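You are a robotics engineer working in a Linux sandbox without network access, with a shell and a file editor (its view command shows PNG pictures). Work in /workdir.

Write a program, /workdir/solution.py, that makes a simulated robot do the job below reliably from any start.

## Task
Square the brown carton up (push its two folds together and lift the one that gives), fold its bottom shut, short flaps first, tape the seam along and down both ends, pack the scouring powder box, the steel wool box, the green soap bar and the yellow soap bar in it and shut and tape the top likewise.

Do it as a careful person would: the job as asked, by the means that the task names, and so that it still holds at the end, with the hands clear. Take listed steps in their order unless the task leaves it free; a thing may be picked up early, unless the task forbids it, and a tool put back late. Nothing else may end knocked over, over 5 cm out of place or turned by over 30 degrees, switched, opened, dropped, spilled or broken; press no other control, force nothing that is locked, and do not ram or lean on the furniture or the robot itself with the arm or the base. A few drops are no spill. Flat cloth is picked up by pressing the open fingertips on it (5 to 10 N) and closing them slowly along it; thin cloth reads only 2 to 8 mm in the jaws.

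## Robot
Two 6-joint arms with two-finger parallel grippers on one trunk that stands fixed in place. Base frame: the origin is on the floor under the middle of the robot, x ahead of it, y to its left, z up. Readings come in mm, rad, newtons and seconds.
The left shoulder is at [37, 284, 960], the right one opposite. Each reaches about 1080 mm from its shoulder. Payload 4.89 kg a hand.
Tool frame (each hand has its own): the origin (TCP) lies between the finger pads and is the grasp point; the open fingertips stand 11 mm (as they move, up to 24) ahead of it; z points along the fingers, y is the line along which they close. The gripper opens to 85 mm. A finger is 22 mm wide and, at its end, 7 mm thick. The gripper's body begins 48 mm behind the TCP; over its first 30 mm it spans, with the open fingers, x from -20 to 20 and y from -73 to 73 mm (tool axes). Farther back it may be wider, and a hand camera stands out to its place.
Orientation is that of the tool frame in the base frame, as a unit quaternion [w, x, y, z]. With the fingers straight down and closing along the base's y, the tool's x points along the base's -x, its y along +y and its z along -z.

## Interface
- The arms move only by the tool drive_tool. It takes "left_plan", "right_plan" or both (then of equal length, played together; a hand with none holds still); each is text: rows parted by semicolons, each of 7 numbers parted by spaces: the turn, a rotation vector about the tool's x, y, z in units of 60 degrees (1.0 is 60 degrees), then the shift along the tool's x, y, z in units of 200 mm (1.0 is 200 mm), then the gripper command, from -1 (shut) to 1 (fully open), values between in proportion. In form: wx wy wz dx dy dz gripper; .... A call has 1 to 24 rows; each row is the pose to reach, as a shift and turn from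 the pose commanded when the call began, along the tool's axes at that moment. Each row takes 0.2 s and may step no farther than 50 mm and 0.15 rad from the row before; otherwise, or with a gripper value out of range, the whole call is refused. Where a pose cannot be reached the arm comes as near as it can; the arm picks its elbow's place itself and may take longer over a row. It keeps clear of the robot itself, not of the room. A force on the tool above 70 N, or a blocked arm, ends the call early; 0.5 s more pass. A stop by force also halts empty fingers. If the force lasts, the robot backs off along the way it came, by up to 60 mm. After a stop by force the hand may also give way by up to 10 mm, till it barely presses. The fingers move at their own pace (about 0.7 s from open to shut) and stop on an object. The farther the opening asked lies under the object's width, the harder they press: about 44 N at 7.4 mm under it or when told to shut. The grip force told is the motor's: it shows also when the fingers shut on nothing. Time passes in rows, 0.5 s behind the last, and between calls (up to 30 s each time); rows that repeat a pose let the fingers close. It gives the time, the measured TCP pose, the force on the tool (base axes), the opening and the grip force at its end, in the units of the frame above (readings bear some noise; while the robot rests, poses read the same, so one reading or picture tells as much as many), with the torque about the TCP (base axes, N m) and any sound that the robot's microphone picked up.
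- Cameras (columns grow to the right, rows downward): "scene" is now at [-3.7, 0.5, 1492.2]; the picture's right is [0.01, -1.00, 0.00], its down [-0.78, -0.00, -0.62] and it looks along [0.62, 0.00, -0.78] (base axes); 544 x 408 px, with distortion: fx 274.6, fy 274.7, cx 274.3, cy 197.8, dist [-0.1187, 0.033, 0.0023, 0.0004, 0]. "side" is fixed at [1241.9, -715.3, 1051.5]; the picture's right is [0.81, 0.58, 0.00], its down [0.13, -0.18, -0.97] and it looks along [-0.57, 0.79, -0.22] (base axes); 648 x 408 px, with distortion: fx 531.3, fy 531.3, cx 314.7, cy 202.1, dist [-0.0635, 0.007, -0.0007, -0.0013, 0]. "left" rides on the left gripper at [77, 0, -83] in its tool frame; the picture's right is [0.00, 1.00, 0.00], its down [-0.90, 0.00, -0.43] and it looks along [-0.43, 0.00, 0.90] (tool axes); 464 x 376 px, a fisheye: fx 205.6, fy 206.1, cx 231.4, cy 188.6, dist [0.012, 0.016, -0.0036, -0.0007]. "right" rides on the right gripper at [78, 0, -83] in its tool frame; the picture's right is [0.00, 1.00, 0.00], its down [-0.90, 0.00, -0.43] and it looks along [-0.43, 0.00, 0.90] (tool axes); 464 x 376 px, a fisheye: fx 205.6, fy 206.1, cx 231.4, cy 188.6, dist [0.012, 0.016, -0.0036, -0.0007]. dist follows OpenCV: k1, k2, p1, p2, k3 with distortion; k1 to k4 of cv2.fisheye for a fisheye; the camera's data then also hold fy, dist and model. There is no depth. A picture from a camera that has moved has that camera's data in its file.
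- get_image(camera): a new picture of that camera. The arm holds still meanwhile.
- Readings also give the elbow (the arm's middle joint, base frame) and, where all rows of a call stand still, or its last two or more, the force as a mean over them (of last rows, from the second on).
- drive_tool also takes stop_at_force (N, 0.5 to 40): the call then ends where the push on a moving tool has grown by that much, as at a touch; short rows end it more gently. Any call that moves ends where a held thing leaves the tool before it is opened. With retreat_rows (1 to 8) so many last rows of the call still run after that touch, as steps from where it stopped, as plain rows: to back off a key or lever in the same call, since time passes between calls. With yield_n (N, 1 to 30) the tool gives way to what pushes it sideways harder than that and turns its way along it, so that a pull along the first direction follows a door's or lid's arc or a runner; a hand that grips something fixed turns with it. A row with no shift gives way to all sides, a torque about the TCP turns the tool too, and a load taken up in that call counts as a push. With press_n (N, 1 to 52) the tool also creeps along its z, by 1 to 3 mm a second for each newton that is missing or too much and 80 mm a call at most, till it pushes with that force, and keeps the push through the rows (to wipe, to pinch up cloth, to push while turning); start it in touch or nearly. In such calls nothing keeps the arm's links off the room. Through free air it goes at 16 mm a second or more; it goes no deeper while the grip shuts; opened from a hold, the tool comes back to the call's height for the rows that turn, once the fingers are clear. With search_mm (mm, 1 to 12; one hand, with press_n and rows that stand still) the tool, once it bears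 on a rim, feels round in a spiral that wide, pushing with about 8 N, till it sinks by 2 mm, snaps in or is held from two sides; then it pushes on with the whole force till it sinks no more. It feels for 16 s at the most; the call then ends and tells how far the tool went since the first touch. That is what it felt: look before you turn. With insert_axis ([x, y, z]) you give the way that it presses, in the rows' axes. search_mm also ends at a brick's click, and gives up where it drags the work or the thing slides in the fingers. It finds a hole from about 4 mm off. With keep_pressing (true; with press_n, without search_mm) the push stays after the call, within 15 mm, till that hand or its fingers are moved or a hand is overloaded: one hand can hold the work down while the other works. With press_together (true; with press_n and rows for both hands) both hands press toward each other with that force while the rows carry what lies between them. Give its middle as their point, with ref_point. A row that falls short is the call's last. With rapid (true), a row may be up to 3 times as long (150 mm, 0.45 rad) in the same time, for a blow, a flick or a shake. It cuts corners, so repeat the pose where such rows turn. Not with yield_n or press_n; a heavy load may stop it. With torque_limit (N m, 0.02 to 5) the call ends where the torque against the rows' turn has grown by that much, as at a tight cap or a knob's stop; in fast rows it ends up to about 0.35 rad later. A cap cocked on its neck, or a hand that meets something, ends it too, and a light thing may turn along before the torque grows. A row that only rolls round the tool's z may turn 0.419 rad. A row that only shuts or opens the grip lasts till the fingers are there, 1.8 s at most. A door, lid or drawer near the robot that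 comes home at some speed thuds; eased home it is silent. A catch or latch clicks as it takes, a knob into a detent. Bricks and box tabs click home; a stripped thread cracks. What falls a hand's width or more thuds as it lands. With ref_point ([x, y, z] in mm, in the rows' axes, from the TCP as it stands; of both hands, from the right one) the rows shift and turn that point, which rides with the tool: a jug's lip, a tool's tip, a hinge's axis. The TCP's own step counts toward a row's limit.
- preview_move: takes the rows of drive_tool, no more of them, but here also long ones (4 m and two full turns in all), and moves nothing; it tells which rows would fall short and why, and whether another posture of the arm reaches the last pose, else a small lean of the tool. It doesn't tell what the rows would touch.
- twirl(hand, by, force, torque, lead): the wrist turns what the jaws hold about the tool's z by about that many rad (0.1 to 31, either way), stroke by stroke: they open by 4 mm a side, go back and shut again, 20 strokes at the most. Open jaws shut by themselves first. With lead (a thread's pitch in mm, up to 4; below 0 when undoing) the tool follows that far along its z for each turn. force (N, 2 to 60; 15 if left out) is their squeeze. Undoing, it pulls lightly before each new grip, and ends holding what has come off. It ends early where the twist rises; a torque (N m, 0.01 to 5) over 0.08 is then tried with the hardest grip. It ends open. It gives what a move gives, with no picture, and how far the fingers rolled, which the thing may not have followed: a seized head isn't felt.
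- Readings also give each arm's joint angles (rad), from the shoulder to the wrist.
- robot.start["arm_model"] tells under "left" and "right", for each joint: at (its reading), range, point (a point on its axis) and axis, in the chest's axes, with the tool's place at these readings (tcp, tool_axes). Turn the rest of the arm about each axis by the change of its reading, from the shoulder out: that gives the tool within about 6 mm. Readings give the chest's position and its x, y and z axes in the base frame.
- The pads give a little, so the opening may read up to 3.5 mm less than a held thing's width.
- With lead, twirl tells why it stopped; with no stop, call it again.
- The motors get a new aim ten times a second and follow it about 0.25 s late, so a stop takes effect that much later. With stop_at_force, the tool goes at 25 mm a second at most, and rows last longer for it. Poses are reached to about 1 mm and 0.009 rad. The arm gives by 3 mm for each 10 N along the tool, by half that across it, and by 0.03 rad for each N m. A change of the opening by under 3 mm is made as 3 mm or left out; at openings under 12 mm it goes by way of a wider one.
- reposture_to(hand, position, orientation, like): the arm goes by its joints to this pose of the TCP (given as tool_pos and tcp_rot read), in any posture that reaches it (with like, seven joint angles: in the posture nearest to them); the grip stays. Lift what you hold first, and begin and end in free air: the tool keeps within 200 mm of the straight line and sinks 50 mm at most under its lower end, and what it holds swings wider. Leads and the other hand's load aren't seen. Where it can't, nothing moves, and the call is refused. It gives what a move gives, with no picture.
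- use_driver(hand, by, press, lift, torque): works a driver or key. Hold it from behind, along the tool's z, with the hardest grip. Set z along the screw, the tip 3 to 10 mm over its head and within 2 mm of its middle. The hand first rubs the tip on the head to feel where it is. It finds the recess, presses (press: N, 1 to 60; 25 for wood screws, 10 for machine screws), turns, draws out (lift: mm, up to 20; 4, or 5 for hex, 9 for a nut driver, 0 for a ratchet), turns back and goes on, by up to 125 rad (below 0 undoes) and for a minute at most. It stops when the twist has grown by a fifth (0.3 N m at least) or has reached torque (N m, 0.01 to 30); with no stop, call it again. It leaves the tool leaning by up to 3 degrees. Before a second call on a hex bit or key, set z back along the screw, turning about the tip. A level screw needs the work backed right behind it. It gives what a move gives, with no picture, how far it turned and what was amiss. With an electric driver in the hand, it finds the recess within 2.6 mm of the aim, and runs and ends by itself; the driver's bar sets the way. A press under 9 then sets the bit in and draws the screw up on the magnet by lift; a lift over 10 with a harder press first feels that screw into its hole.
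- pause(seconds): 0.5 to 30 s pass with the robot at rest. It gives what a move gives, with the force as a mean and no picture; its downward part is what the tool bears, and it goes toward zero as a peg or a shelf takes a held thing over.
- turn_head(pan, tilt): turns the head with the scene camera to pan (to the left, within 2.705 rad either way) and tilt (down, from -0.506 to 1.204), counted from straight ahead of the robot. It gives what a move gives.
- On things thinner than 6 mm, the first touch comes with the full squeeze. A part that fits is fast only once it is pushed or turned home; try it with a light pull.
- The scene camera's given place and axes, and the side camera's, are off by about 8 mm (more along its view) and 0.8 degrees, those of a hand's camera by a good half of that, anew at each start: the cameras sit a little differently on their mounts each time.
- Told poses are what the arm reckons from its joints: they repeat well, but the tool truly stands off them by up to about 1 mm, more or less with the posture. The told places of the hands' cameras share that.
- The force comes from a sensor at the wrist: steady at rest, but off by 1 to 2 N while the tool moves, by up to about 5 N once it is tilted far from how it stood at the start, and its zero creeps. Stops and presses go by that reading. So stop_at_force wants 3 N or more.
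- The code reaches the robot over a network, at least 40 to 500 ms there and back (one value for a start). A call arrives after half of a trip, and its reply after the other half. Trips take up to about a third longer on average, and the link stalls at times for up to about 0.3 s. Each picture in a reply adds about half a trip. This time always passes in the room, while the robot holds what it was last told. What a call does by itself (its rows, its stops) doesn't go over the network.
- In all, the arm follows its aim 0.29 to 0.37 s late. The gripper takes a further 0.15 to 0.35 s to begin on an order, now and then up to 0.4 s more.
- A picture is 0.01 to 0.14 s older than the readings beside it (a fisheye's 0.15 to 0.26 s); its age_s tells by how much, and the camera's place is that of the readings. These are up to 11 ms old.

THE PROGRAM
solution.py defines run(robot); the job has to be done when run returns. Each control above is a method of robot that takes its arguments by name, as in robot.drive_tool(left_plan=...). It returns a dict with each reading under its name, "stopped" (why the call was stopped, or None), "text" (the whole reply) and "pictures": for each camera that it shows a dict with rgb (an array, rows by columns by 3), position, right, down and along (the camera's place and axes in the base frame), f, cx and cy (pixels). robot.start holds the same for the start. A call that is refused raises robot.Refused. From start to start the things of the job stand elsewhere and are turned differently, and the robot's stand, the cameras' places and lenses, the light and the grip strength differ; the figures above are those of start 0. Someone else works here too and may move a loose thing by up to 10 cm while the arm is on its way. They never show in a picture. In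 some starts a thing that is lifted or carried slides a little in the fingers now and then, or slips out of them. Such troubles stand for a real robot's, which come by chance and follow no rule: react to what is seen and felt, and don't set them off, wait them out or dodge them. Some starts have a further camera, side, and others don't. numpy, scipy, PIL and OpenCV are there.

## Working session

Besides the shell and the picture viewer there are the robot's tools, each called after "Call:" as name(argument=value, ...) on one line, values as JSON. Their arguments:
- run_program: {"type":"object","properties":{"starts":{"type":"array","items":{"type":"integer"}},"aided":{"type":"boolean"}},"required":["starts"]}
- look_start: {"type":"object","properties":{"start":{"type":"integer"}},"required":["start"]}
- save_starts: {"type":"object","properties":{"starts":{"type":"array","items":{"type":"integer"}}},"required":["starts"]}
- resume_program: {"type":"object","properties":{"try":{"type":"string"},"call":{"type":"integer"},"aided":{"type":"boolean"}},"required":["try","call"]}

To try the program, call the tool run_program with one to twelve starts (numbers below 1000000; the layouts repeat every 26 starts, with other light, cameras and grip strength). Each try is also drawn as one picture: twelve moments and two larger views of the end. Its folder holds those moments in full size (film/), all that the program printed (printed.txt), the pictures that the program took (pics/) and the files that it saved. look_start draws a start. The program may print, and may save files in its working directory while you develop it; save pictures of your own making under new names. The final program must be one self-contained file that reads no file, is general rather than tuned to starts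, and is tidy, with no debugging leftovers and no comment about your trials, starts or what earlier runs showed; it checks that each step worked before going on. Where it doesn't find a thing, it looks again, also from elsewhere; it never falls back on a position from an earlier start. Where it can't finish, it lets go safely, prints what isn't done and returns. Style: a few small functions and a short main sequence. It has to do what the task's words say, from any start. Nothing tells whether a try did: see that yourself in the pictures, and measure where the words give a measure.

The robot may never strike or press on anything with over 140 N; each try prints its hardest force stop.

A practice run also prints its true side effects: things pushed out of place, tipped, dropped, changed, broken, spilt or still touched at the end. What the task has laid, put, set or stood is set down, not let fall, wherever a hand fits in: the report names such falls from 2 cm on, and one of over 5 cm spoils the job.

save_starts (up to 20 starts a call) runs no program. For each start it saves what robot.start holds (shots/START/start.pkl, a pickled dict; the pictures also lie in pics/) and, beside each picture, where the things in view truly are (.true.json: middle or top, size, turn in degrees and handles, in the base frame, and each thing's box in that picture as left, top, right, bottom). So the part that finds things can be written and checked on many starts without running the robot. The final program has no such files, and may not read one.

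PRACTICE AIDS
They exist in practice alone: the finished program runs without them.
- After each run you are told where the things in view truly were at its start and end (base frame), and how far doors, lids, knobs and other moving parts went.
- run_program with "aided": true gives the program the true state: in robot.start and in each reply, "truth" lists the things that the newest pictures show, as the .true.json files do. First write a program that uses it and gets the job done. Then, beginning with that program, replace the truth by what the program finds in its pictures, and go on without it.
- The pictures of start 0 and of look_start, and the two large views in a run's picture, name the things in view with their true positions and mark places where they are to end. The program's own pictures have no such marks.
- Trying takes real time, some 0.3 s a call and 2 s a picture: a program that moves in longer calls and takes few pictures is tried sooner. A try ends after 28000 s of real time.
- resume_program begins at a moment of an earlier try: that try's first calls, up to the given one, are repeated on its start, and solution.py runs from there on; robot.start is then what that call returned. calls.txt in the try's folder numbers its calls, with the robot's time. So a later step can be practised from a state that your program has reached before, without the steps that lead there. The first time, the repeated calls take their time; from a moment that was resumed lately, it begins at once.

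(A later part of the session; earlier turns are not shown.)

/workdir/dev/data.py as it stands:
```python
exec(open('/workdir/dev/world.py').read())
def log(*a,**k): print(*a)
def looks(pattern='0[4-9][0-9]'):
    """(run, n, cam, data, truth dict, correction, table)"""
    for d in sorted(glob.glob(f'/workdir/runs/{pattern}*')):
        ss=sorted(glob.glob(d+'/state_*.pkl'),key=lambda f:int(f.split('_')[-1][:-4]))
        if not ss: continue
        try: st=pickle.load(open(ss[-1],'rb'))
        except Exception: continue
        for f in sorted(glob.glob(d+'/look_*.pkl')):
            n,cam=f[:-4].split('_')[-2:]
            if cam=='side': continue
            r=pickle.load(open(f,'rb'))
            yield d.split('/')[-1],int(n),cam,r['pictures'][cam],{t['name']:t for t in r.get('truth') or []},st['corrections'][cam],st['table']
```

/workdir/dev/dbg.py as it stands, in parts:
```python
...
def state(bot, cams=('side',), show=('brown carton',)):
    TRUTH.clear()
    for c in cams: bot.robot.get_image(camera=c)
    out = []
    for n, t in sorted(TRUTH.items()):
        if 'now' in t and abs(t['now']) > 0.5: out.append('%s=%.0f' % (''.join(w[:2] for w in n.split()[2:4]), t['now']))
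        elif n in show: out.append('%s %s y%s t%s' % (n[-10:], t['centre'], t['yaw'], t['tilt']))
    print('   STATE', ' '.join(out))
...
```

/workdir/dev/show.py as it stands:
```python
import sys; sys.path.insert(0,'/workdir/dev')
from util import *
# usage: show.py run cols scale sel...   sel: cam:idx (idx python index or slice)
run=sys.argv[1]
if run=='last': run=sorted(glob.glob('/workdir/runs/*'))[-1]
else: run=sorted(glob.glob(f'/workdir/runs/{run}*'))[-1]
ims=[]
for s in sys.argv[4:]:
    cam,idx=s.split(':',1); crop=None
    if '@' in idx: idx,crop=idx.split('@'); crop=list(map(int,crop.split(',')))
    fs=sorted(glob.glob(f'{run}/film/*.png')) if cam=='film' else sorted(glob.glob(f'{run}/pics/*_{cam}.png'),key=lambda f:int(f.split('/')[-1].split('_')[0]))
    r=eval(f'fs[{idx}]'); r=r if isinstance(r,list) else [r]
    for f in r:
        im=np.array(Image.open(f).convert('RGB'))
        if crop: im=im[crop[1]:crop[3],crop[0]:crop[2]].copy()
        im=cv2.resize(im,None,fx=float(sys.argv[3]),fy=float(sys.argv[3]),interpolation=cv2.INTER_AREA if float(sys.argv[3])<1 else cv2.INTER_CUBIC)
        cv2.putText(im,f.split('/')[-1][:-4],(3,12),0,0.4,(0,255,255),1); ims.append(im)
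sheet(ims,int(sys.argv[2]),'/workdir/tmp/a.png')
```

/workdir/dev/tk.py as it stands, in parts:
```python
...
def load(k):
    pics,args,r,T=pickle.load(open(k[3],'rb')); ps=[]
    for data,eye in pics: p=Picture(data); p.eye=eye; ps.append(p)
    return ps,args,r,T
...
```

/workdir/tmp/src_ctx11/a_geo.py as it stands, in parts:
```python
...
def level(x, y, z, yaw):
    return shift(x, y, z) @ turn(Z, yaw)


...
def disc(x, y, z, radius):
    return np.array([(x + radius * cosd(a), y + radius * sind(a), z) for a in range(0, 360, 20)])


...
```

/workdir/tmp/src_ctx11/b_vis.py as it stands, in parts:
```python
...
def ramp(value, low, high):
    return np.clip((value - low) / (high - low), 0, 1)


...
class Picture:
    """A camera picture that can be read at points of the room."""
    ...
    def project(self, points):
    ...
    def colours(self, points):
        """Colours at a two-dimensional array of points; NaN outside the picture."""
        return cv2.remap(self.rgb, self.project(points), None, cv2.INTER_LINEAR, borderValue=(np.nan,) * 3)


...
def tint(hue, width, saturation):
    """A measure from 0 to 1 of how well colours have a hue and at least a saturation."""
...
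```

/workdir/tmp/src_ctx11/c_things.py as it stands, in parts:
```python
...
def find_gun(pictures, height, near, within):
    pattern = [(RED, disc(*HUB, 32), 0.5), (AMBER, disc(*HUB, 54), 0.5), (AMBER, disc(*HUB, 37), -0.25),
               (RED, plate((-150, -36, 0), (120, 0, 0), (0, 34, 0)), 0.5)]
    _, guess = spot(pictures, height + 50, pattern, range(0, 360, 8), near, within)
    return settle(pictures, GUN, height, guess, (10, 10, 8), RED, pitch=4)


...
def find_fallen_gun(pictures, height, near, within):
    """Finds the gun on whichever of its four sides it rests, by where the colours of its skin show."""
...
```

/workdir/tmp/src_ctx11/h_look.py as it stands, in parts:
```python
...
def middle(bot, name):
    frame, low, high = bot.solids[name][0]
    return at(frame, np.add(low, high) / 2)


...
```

```bash
cd /workdir && sed -n 135,240p runs/073_start113/calls.txt | awk '{printf "%s:%s%s ", $1, $2, substr($4,1,1)}'; ls runs/073_start113/pics/*_right.png | wc -l;  python3 dev/show.py 073_start113 6 0.5 right:-36:
```

```text
135:446.8g 136:448.8d 137:451.7d 138:454.0d 139:456.4d 140:458.6d 141:467.2d 142:468.6d 143:470.9d 144:472.3d 145:473.6d 146:474.2g 147:480.8d 148:481.2g 149:486.1d 150:486.6g 151:488.4d 152:488.9g 153:491.2d 154:491.7g 155:499.9d 156:500.3g 157:502.2d 158:502.7g 159:505.5d 160:506.0g 161:515.0d 162:515.4g 163:519.5d 164:521.6d 165:522.9d 166:524.2d 167:529.6d 168:530.9d 169:533.9d 170:534.4g 171:539.6d 172:541.6d 173:543.3d 174:545.2d 175:549.9d 176:551.2d 177:553.2d 178:553.7g 179:558.7d 180:560.7d 181:562.8d 182:564.1d 183:567.8d 184:569.1d 185:571.1d 186:571.6g 187:576.0d 188:576.5g 189:578.6d 190:581.6d 191:583.9d 192:586.1d 193:587.7d 194:596.4d 195:598.3d 196:600.7d 197:602.0d 198:603.4d 199:603.9g 200:609.8d 201:610.3g 202:616.7d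 203:617.2g 204:620.1d 205:620.7g 206:622.8d 207:623.4g 208:631.5d 209:632.0g 210:634.8d 211:635.3g 212:637.3d 213:637.8g 214:645.4g 215:651.2d 216:651.8g 217:658.1d 218:658.5g 219:661.4d 220:661.9g 221:664.8d 222:665.2g 223:672.3g 224:677.4d 225:677.9g 226:684.5d 227:685.0g 228:687.0d 229:687.4g 230:689.5d 231:690.0g 232:700.7d 233:702.0d 234:703.4d 235:707.5d 236:711.5d 46
```

View /workdir/tmp/a.png

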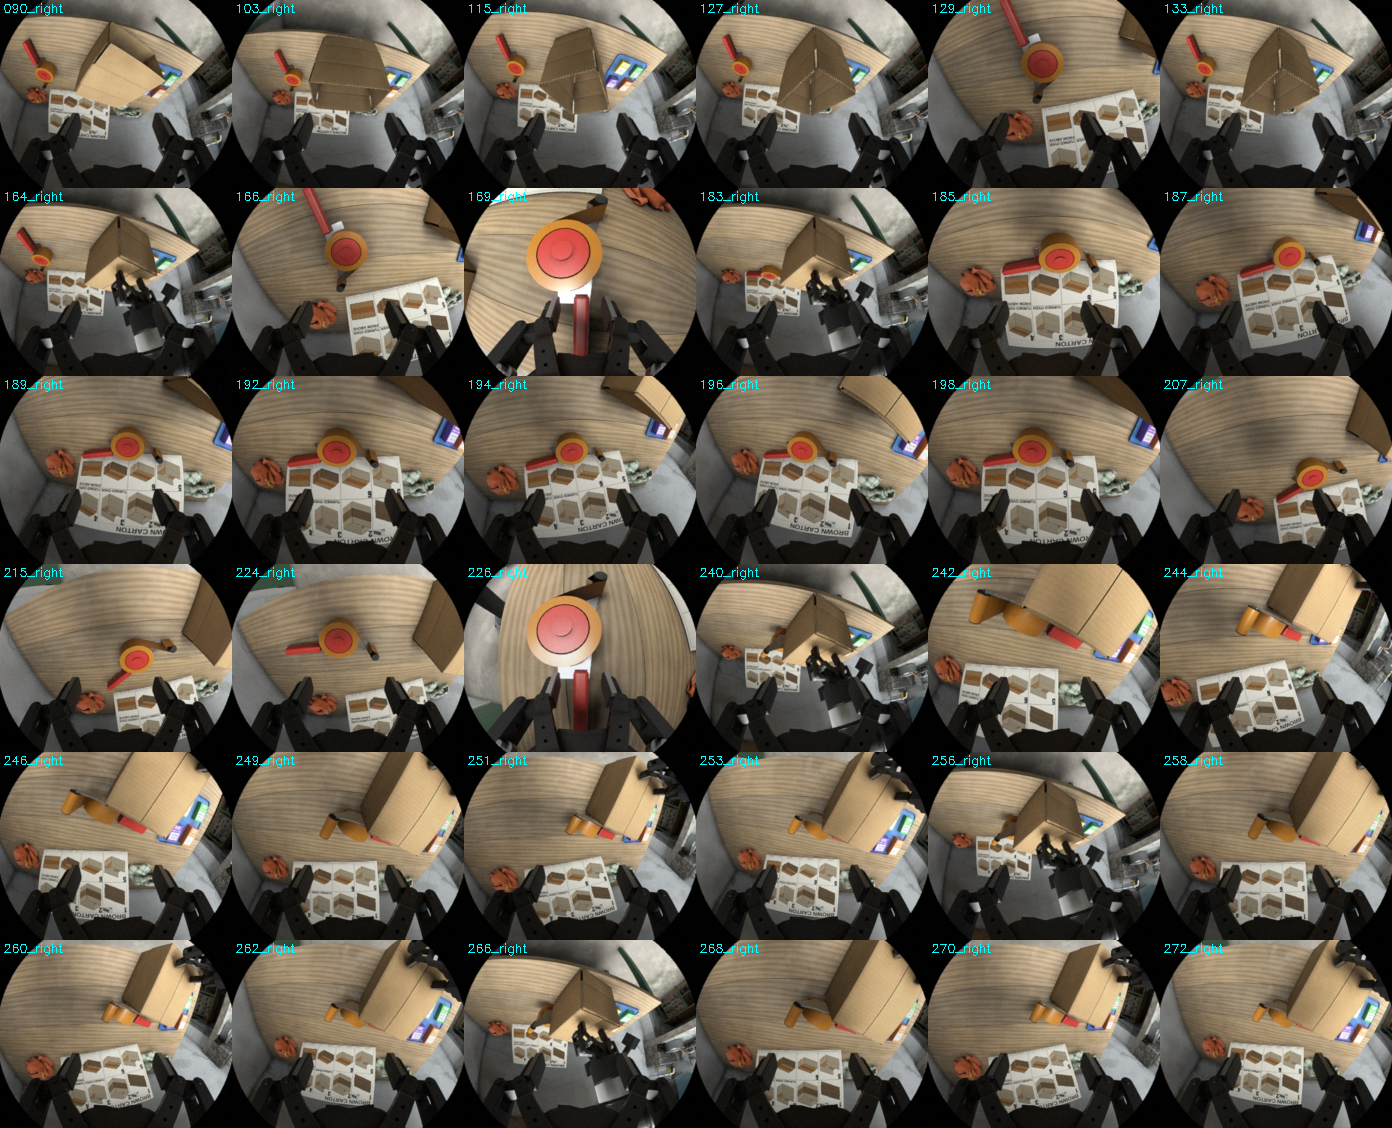

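```bash
cd /workdir && for f in runs/0[4-7][0-9]*/log.txt; do if grep -q "RETRY.*slipped" $f; then echo "== $f"; grep -B3 "RETRY.*slipped" $f | sed 's/| l- [^|]*//' | cut -c1-170; fi; done; grep -A8 "look right" runs/074_start113/log.txt | grep -m4 "w2[0-2]\.[0-9]g" | sed 's/| l- [^|]*//'; python3 dev/show.py 073_start114 8 0.38 right:-56:
```

```text
== runs/055_start41/log.txt
#249 t=712 | r2 [378 215 776] F[0.1 0.3 1. ] w75  
#250 t=714 | r3 [378 215 776] F[0.9 1.1 1.1] w54g11  
#251 t=716 | r6 [378 216 826] F[0.8 0.2 0.4] w53 stopped in row 6 (right hand): the held thing left the tool; the commanded pose is now the 
   RETRY 251 pack the scouring powder box slipped out of the hand
== runs/062_start22/log.txt
#131 t=395 | l2 [ 635 -146  942] F[ 4.3 -1.2 13.5] w77g5  
#132 t=401 | r24 [ 976 -372  918] F[0.  0.7 0. ] w0g21 stopped in row 9 (right hand): the held thing left the tool; the commanded pose is now the 
#133 t=403 | l1 [ 635 -146  941] F[ 4.8 -2.1 19.4] w78g8  
   RETRY 133 tape_seam the gun slipped out of the hand
--
#247 t=692 | r2 [581 167 780] F[-0.3  0.5 -0.4] w75  
#248 t=694 | r3 [581 167 780] F[ 0.4  0.3 -0.3] w55g6  
#249 t=696 | r6 [581 168 831] F[-0.3  0.8 -1.1] w53 stopped in row 6 (right hand): the held thing left the tool; the commanded pose is now the 
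   RETRY 249 pack the scouring powder box slipped out of the hand
== runs/064_start58/log.txt
#300 t=848 | r2 [416 -12 772] F[ 1.  -0.4 -0.1] w72.0  
#301 t=850 | r3 [416 -12 772] F[ 1.  -0.8 -0.2] w52.0g18  
#302 t=852 | r6 [416 -12 822] F[ 0.6 -0.2 -1. ] w50.0 stopped in row 6 (right hand): the held thing left the tool; the commanded pose is now the 
   RETRY 302 the green soap bar slipped out of the hand
--
STEP 19 put the tape gun down again call 453 t=1222
#454 t=1229 | l12 [ 440  330 1090] F[-0.7 -1.4  0. ] w84.8  
#455 t=1237 | r24 [983 -87 906] F[-0.1  0.1 -0.1] w0.0g28 stopped in row 24 (right hand): the held thing left the tool; the commanded pose is now th thud
   RETRY 455 the gun slipped out of the hand
== runs/064_start62/log.txt
#123 t=364 | l2 [ 649 -124  939] F[ 3.1 -0.4 17.3] w76.0g6  
#124 t=369 | r24 [ 819 -521  858] F[-0.3  2.1  0.3] w0.0g27 stopped in row 5 (right hand): the held thing left the tool; the commanded pose is now the 
#125 t=370 | l1 [ 650 -124  938] F[ 4.1  0.4 22.9] w76.7g9  
   RETRY 125 the gun slipped out of the hand
--
#357 t=941 | l2 [ 639 -112  864] F[-3.9  5.4 15. ] w76.7g6  
#358 t=948 | r24 [ 912 -461  945] F[0.9 0.8 0. ] w0.0g26 stopped in row 17 (right hand): the held thing left the tool; the commanded pose is now th 
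#359 t=949 | l1 [ 639 -112  863] F[-6.1  6.  22.5] w77.8g11  
   RETRY 359 the gun slipped out of the hand
== runs/064_start68/log.txt
#358 t=969 | l2 [ 686 -100  862] F[-5.4  3.6 12.4] w79.2g7 | r- [1029 -373  819] F[ 0.1 -0.2 -5.1] w21.8g21  
#359 t=976 | r24 [ 989 -293  981] F[ 0.5 -1.1 -2.4] w0.0g17 stopped in row 21 (right hand): the held thing left the tool; the commanded pose is now th 
#360 t=978 | l1 [ 686 -101  861] F[-5.7  3.9 17.2] w80.7g11  
   RETRY 360 the gun slipped out of the hand
== runs/064_start70/log.txt
#260 t=694 | l3 [920  68 768] F[-0.4  0.3  1.1] w54.3g6  
#261 t=696 | l6 [920  68 819] F[ 0.   0.5 -1. ] w54.3g4  
#262 t=701 | l24 [908  38 882] F[ 0.3  0.6 -0.2] w50.8 stopped in row 6 (left hand): the held thing left the tool; the commanded pose is now the  
   RETRY 262 the steel wool box slipped out of the hand
== runs/064_start71/log.txt
#143 t=405 | r24 [ 986 -391  996] F[ 1.2 -0.4 -3.6] w21.9g32  
#144 t=407 | r12 [ 980 -321 1039] F[1.5 0.5 1. ] w0.0g24 stopped in row 7 (right hand): the held thing left the tool; the commanded pose is now the thud
#145 t=408 | l1 [ 699 -101  927] F[ 6.3 -0.3 21.9] w78.3g8  
   RETRY 145 the gun slipped out of the hand
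== runs/064_start72/log.txt
#256 t=648 | r2 [922  48 780] F[-1.6 -1.5 -0.5] w75.2  
#257 t=650 | r3 [922  48 780] F[-1.8 -1.2 -0.5] w54.4g5  
#258 t=651 | r6 [922  48 830] F[-1.9 -1.  -0.6] w52.5 stopped in row 6 (right hand): the held thing left the tool; the commanded pose is now the 
   RETRY 258 the steel wool box slipped out of the hand
== runs/069_start87/log.txt
#407 t=1051 | l16 [ 440  330 1090] F[ 1.   1.  -0.2] w84.9  
#408 t=1059 | r24 [ 832 -339  968] F[-1.2  1.6 -2.6] w22.1g29  
#409 t=1062 | r10 [ 847 -549  805] F[-1.1  0.7  2.1] w0.0g23 stopped in row 10 (right hand): the held thing left the tool; the commanded pose is now th 
   RETRY 409 the gun slipped out of the hand
== runs/074_start114/log.txt
#349 t=877 | r3 [ 784 -532  780] F[-0.5 -0.4 -0.1] w22.1g20  
#350 t=880 | r6 [ 784 -532  829] F[-1.2 -1.1 -2.2] w0.0g16 stopped in row 6 (right hand): the held thing left the tool; the commanded pose is now the 
#351 t=881 | l1 [ 659 -126  874] F[-3.8  1.3  7.2] w76.9g4 stopped in row 1 (right hand): the held thing left the tool; the commanded pose is now the 
   RETRY 351 the gun slipped out of the hand
#137 t=456 | r3 [ 845 -551  777] F[-0.6 -3.6  2.9] w22.1g29  
#138 t=458 | r6 [ 845 -551  826] F[-0.7 -1.5 -4.4] w22.1g29  
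#140 t=469 | r24 [ 977 -412 1055] F[-1.5 -2.7 -4.5] w22.1g28  
#141 t=472 | r9 [ 934 -209 1062] F[-2.2 -2.4 -3.2] w22.1g29  
```

View /workdir/tmp/a.png

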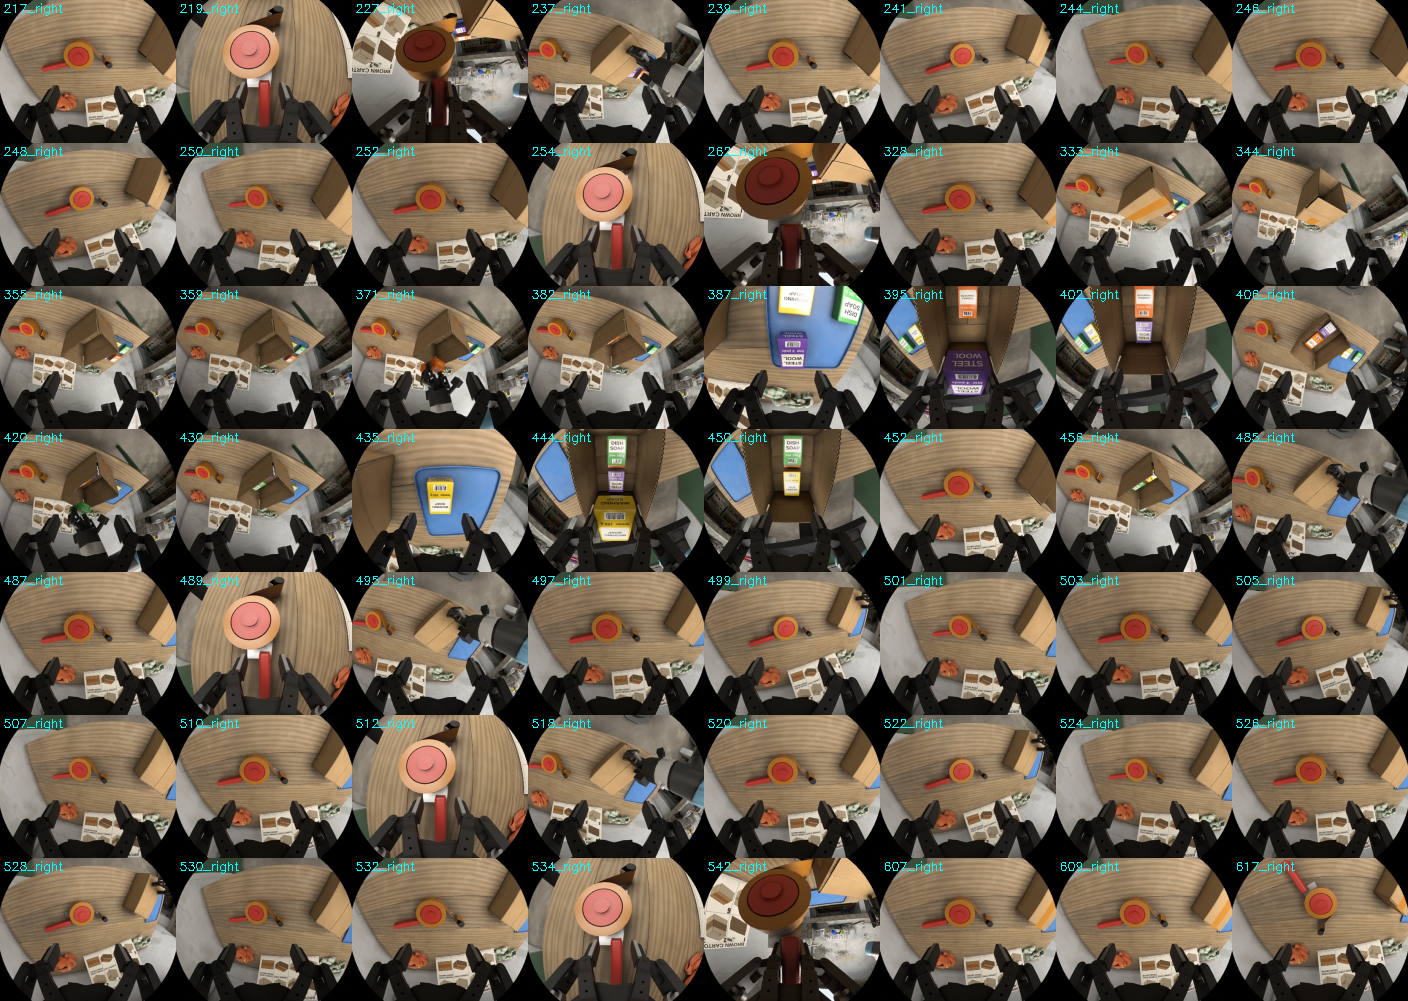

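```bash
cd /workdir && cat runs/073_start113/pics/242_right.json | head -c 900; echo; cat dev/world.py; cat dev/vf.py; cat dev/ed.py
```

```text
{"position": [805.8, -233.7, 1051.0], "right": [-0.2427, 0.9701, -0.0042], "down": [0.768, 0.1948, 0.6101], "along": [0.5926, 0.1448, -0.7923], "f": 205.6, "cx": 231.4, "cy": 188.6, "fy": 206.1, "dist": [0.012, 0.016, -0.0036, -0.0007], "model": "fisheye", "age_s": 0.194}
exec(open('/workdir/dev/dv.py').read())
W=pickle.load(open('/workdir/tmp/worlds.pkl','rb'))
class Fake:
    def __init__(s,i): s.start=start(i)
def world(i):
    w=dict(W[i]); T=truth(i); bot=Bot(Fake(i)); tb=w['table']; z=tb[2,3]
    if (inv(tb)@w['leaflet'])[1,1]<0: tb=tb@turn(Z,180)
    p=at(inv(tb),w['tray'][:3,3])[:2]-(152-600,236-400)
    if norm(p)>45: tb=tb@shift(*p,0)
    w['table']=tb; bot.table=z
    for n,F in (('table',tb),('clutter, wall and shelf',tb),('leaflet',w['leaflet']@turn(X,-25)),('tray',w['tray']),('gun',w['gun']),('flat carton',w['flat'])): bot.note(n,F)
    g=GUNS.get(i) or ('red tape gun' in T and (*T['red tape gun']['centre'][:2],T['red tape gun']['yaw']))
    if g: bot.note('gun',level(g[0],g[1],z,yaw_of(w['gun'])+(g[2]-yaw_of(w['gun'])+45)%90-45))
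    for n,(_,s) in GOODS.items():
        t=T[n]; bot.note(n,level(*t['centre'][:2],z+4,t['yaw']+90))
    return bot,w
def xy(F): return '(%4.0f %4.0f %4.0f)'%(F[0,3],F[1,3],yaw_of(F))
def names(beats,tag=''):
    out=[]
    for k,b in enumerate(beats):
        for s in b: out+=[f'{tag}{k}{s[0]}']
        if len(b)==2: out.append(f'{tag}{k}sep')
    return out
def tight(m,nm,k=5):
    m=np.array(m)[:,0]; return ' '.join('%s=%.0f'%(nm[j],m[j]) for j in np.argsort(m)[:k])
GUNS={6:(1106,3,83),8:(1068,193,97),11:(1098,89,105),14:(1047,-74,79),15:(1090,196,112),21:(1100,-64,78),1:(1152,-357,38)}
def face(K): k=abs(K[2,:3]).argmax(); return 'uvw'[k]+'-+'[int(K[2,k]>0)]
def desc(K): return '%s(%.0f %.0f %.0f)'%(face(K),K[0,3],K[1,3],(np.degrees(np.arctan2(*K[1::-1,0 if abs(K[2,0])<.5 else 2]))+90)%180-90)
def why(bot,s,T,o,without=(),load=(),lim=35):
    j,sl=joints_for(s,T); c,r=body(s,j,o,load); out='sl%.0f'%sl
    for n,so in bot.solids.items():
        if n in without: continue
        d=clearance((c[:,None],r[:,None]),so); d[:8]+=100*(n in('table','tray'))
        if d.min()<lim: out+=' %s:%.0f#%d'%(n[:8],d.min(),d.argmin())
    return out
def state(run,k):
    bot=Bot(Fake(0)); bot.__dict__.update(pickle.load(open(sorted(glob.glob(f'/workdir/runs/{run}*'))[0]+f'/state_{k}.pkl','rb'))); bot.loads={a:Load(*b) for a,b in bot.loads.items()}; return bot
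exec(open('/workdir/dev/data.py').read())
import sys,time
np.set_printoptions(precision=1,suppress=True)
rows=[]
for a in sys.argv[1:]:
    r,ks=a.split(':'); ks=list(map(int,ks.split(','))); ps=[]; t=None
    for run,n,cam,data,T,cor,tb in looks(r):
        if n in ks: ps.append(Picture(data,cor)); t=T.get('red tape gun') or t
    p=ps[0]; s=at(turn(p.axes[0],13),p.axes[2]); near=p.eye+s*(tb+30-p.eye[2])/s[2]
    t0=time.time(); sc,G=find_fallen_gun(ps,tb,near,500)
    print(a,'%.2f %.0fs'%(sc,time.time()-t0),near,at(G,(0,0,29)),Rotation.from_matrix(G[:3,:3]).as_euler('ZYX',degrees=True),at(G,(-90,-19,29)),t and (t['centre'],t['handles']))
    ims=[]
    for p in ps:
        im=(p.rgb*255).astype(np.uint8).copy()
        for l,f,_ in GUN_SKIN: cv2.polylines(im,[np.int32(p.project(at(G,f)))],True,(0,255,0) if l is steel else (0,0,255),1)
        ims.append(im[:260])
    rows.append(np.hstack(ims))
cv2.imwrite('/workdir/tmp/a.png',np.vstack(rows)[...,::-1])
def sub(f,a,b):
    f='/workdir/'+f; s=open(f).read(); assert s.count(a)==1,(f,a,s.count(a)); open(f,'w').write(s.replace(a,b))
```

```bash
cd /workdir && cat >> dev/data.py <<'E'
def pic(run,name,bot):
    import json
    from PIL import Image
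    f=glob.glob(f'/workdir/runs/{run}*/pics/{name}*.json')[0]; d=json.load(open(f)); d['rgb']=np.array(Image.open(f[:-5]+'.png').convert('RGB'))
    return Picture(d,bot.corrections[f[:-5].split('_')[-1]])
E
cat > tmp/t7.py <<'E'
exec(open('/workdir/dev/data.py').read())
np.set_printoptions(precision=1,suppress=True)
bot=state('074_start114',18)
for a,b in ((217,219),(252,254),(487,489),(510,512),(532,534)):
    s,F=find_gun([pic('073_start114',a,bot)],bot.table,middle(bot,'gun'),300)
    p=pic('073_start114',b,bot); s2,F2=find_gun([p],bot.table,at(F,(67,0,29)),150)
    print(a,'%.2f %.2f'%(s,s2),np.array(gap(F,F2)),np.median(hsv(p.colours(at(F,disc(*HUB,25))[None])),(1,2))*(1,100,100),np.median(hsv(p.colours(at(F,disc(*HUB,46))[None])),(1,2))*(1,100,100))
bot=state('074_start113',8); rows=[]
for ks in ((242,244,246),(249,251,253),(258,260,262),(268,270,272)):
    ps=[pic('073_start113',k,bot) for k in ks]
    sc,G=find_fallen_gun(ps,bot.table,np.array([950,-250,0]),500)
    print(ks,'%.2f'%sc,at(G,(0,0,29)),Rotation.from_matrix(G[:3,:3]).as_euler('ZYX',degrees=True))
    ims=[]
    for p in ps:
        im=(p.rgb*255).astype(np.uint8).copy()
        for l,f,_ in GUN_SKIN: cv2.polylines(im,[np.int32(p.project(at(G,f)))],True,(0,255,0) if l is steel else (0,0,255),1)
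        ims.append(im[:200])
    rows.append(np.hstack(ims))
cv2.imwrite('/workdir/tmp/a.png',np.vstack(rows)[...,::-1])
E
python3 tmp/t7.py
```

```text
217 0.63 0.47 [36.1  0.7] [354.9  33.4  88.8] [29.  25.3 87.5]
252 0.63 0.47 [37.6  0.3] [354.3  33.   89.9] [29.7 25.4 88.2]
487 0.64 0.48 [36.2  0.6] [353.8  33.   92. ] [29.6 24.4 91.2]
510 0.64 0.47 [37.3  0.8] [354.8  33.5  90.9] [29.3 24.7 89.3]
532 0.64 0.47 [37.2  0.7] [355.2  33.6  87.3] [29.5 25.7 86.4]
(242, 244, 246) 1.52 [ 889.8 -228.3  796.2] [-109.8  -21.5  -90. ]
(249, 251, 253) 0.26 [ 890.  -229.6  796.2] [-109.9  -21.5  -90. ]
(258, 260, 262) 0.29 [ 890.5 -229.6  796.2] [-110.4  -21.5  -90. ]
(268, 270, 272) 0.29 [ 890.4 -229.4  796.2] [-110.2  -21.5  -90. ]
```

View /workdir/tmp/a.png

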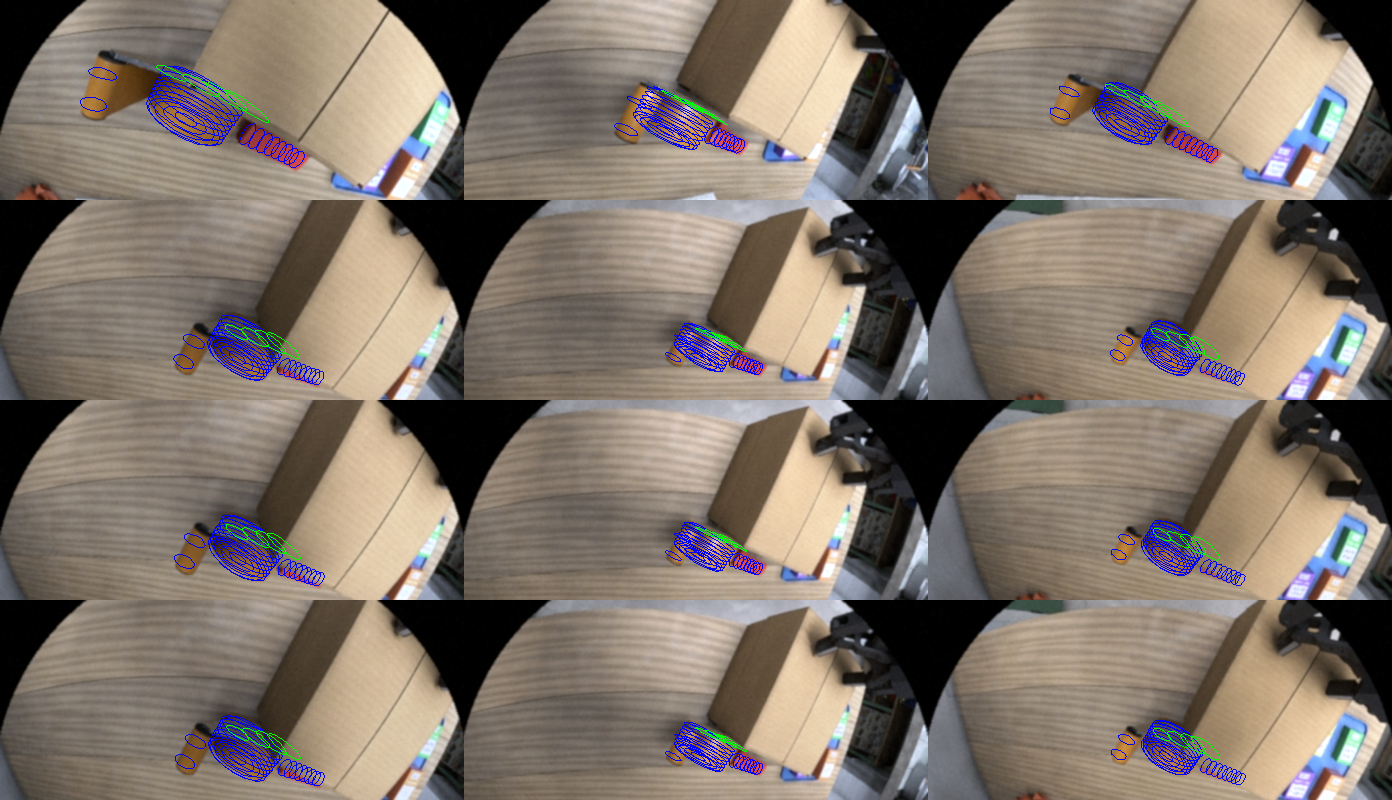

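```bash
cd /workdir && cat > tmp/t8.py <<'E'
exec(open('/workdir/dev/data.py').read())
import re,sys
np.set_printoptions(precision=1,suppress=True)
OLD=RED
def NEW(c): return np.maximum(OLD(c), tint(355, 7, 0.26)(c)*ramp(hsv(c)[2],0.7,0.8))
for d in sorted(glob.glob('/workdir/runs/0[67][149]*')):
    if not glob.glob(d+'/state_9.pkl'): continue
    bot=state(d.split('/')[-1],9); t=open(d+'/log.txt').read()
    ms=re.findall(r'#(\d+) look (\w+)\n   find gun [\d.]+ \((\S+) (\S+) (\S+)\)',t[t.index('STEP 8'):])[:2]
    out=[]
    for RED in (OLD,NEW):
        Fs=[]
        for n,cam,x,y,a in ms:
            r=pickle.load(open(f'{d}/look_{int(n):03d}_{cam}.pkl','rb')); F0=level(float(x),float(y),bot.table,float(a))
            s,F=find_gun([Picture(r['pictures'][cam],bot.corrections[cam])],bot.table,at(F0,(67,0,29)),150)
            out.append('%.2f %4.1f %3.1f'%(s,*gap(F,F0)))
    print(d[-12:],' | '.join(out),flush=True)
bot=state('074_start114',18)
for a,b in ((217,219),(487,489)):
    s,F=find_gun([pic('073_start114',a,bot)],bot.table,middle(bot,'gun'),300)
    p=pic('073_start114',b,bot); s2,F2=find_gun([p],bot.table,at(F,(67,0,29)),150)
    print(a,'%.2f %.2f'%(s,s2),np.array(gap(F,F2)))
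E
timeout 560 python3 tmp/t8.py
```

```text
/064_start53 0.74  0.4 0.0 | 0.71  0.5 0.0 | 0.74  0.4 0.1 | 0.71  0.5 0.0
/064_start58 0.80  0.3 0.0 | 0.76  0.2 0.0 | 0.76  0.2 0.1 | 0.77  0.1 0.0
/064_start61 0.81  0.3 0.0 | 0.63  0.4 0.0 | 0.79  0.3 0.0 | 0.72  1.6 0.3
/064_start62 0.93  0.5 0.0 | 0.72  0.2 0.0 | 0.93  0.6 0.0 | 0.72  0.2 0.0
/064_start63 0.79  0.4 0.0 | 0.67  0.4 0.0 | 0.73  0.2 0.3 | 0.67  0.5 0.0
/064_start68 0.74  0.3 0.0 | 0.71  0.5 0.0 | 0.68  0.2 0.2 | 0.71  0.5 0.0
/064_start70 0.82  0.6 0.0 | 0.65  0.3 0.0 | 0.79  1.5 0.4 | 0.75  1.0 0.0
/064_start72 0.77  0.1 0.0 | 0.61  0.5 0.0 | 0.75  0.1 0.1 | 0.64  0.5 0.1
/064_start73 0.71  0.5 0.0 | 0.70  0.3 0.0 | 0.70  0.5 0.1 | 0.70  0.3 0.0
/064_start75 0.77  0.5 0.0 | 0.69  0.5 0.0 | 0.75  0.2 0.1 | 0.69  0.5 0.0
/064_start77 0.80  0.5 0.0 | 0.69  0.2 0.0 | 0.78  0.8 0.1 | 0.71  0.3 0.1
069_start102 0.80  0.5 0.0 | 0.58  0.5 0.0 | 0.69  0.3 0.2 | 0.59  0.6 0.2
/069_start79 0.71  0.3 0.0 | 0.65  0.5 0.0 | 0.69  0.7 0.3 | 0.66  0.4 0.1
/069_start81 0.92  0.3 0.0 | 0.72  0.5 0.0 | 0.88  0.3 0.0 | 0.74  0.8 0.0
/069_start84 0.71  0.3 0.0 | 0.73  0.6 0.0 | 0.68  0.5 0.1 | 0.77  0.7 0.2
/069_start87 0.81  0.3 0.0 | 0.68  0.5 0.0 | 0.81  0.3 0.0 | 0.68  0.5 0.0
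/069_start88 0.89  0.5 0.0 | 0.74  0.3 0.0 | 0.89  0.5 0.0 | 0.74  0.3 0.0
/069_start89 0.78  0.4 0.0 | 0.74  0.4 0.0 | 0.73  0.5 0.3 | 0.75  0.3 0.0
/069_start93 0.61  0.4 0.0 | 0.68  0.5 0.0 | 0.61  0.3 0.0 | 0.68  0.5 0.0
/069_start96 0.85  0.6 0.0 | 0.71  0.4 0.0 | 0.86  0.8 0.1 | 0.71  0.4 0.0
/069_start97 0.92  0.5 0.0 | 0.72  0.4 0.0 | 0.92  0.5 0.0 | 0.72  0.4 0.0
/069_start99 0.83  0.4 0.0 | 0.78  0.4 0.0 | 0.76  0.2 0.2 | 0.78  0.6 0.2
071_start100 0.78  0.5 0.0 | 0.68  0.4 0.0 | 0.75  1.3 0.1 | 0.68  0.4 0.0
071_start104 0.66  0.3 0.0 | 0.73  0.7 0.0 | 0.66  0.3 0.1 | 0.71  1.1 0.1
071_start117 0.76  0.1 0.0 | 0.72  0.6 0.0 | 0.71  0.2 0.2 | 0.72  0.6 0.0
/071_start80 0.79  0.1 0.0 | 0.71  0.2 0.0 | 0.76  0.4 0.3 | 0.71  0.2 0.0
/071_start82 0.73  0.5 0.0 | 0.67  0.4 0.0 | 0.72  0.5 0.1 | 0.68  0.5 0.0
/071_start83 0.75  0.6 0.0 | 0.67  0.3 0.0 | 0.74  0.6 0.0 | 0.67  0.3 0.0
/071_start85 0.68  0.3 0.0 | 0.67  0.2 0.0 | 0.68  0.3 0.0 | 0.67  0.2 0.0
/071_start86 0.70  0.5 0.0 | 0.63  0.5 0.0 | 0.70  0.6 0.1 | 0.65  0.5 0.1
/071_start90 0.80  0.6 0.0 | 0.69  0.4 0.0 | 0.80  0.6 0.1 | 0.69  0.4 0.0
/071_start92 0.79  0.4 0.0 | 0.68  0.4 0.0 | 0.77  0.6 0.2 | 0.68  0.4 0.1
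/071_start95 0.68  0.3 0.0 | 0.61  0.5 0.0 | 0.67  1.7 0.0 | 0.66  0.3 0.2
/071_start98 0.84  0.2 0.0 | 0.73  0.3 0.0 | 0.75  0.1 0.2 | 0.73  0.3 0.0
074_start113 0.75  0.4 0.0 | 0.60  0.6 0.0 | 0.75  0.4 0.0 | 0.69  1.9 0.0
074_start114 0.94  0.6 0.0 | 0.74  0.1 0.0 | 0.89  0.8 0.0 | 0.74  0.1 0.1
074_start126 0.77  0.3 0.0 | 0.66  0.3 0.0 | 0.74  0.4 0.0 | 0.66  0.3 0.0
217 0.63 0.68 [2.  0.5]
487 0.64 0.70 [2.8 0.4]
```

```bash
cd /workdir && cat > tmp/t9.py <<'E'
exec(open('/workdir/dev/data.py').read())
np.set_printoptions(precision=1,suppress=True)
# false matches: blank the gun out of the pictures
for run,st,sets in (('073_start114','074_start114',((239,241,244),(497,499,501))),('073_start113','074_start113',((185,187,189),(249,251,253),(242,244,246)))):
    bot=state(st,8)
    for ks in sets:
        ps=[pic(run,k,bot) for k in ks]
        sc,G=find_fallen_gun(ps,bot.table,np.array([900,-350,0]),500)
        for p in ps:
            px=np.int32(p.project(at(G,np.vstack([f for _,f,_ in GUN_SKIN])))); h=cv2.convexHull(px); c=tuple(map(float,np.median(p.rgb[60:120,100:200],(0,1))))
            p.rgb=np.ascontiguousarray(p.rgb); cv2.fillPoly(p.rgb,[h],c); cv2.polylines(p.rgb,[h],True,c,9)
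        s2,G2=find_fallen_gun(ps,bot.table,np.array([900,-350,0]),500)
        print(run,ks,'%.2f false %.2f'%(sc,s2),G2[:3,3])
E
python3 tmp/t9.py
```

```text
073_start114 (239, 241, 244) 3.49 false -0.14 [1364.4 -595.4  797.1]
073_start114 (497, 499, 501) 3.49 false -0.14 [1346.6 -586.3  797.1]
073_start113 (185, 187, 189) 3.20 false -0.80 [1289.  -434.9  803.2]
073_start113 (249, 251, 253) 0.26 false -0.81 [1323.6 -663.5  796.2]
073_start113 (242, 244, 246) 1.52 false -0.80 [1316.6 -674.9  796.2]
```

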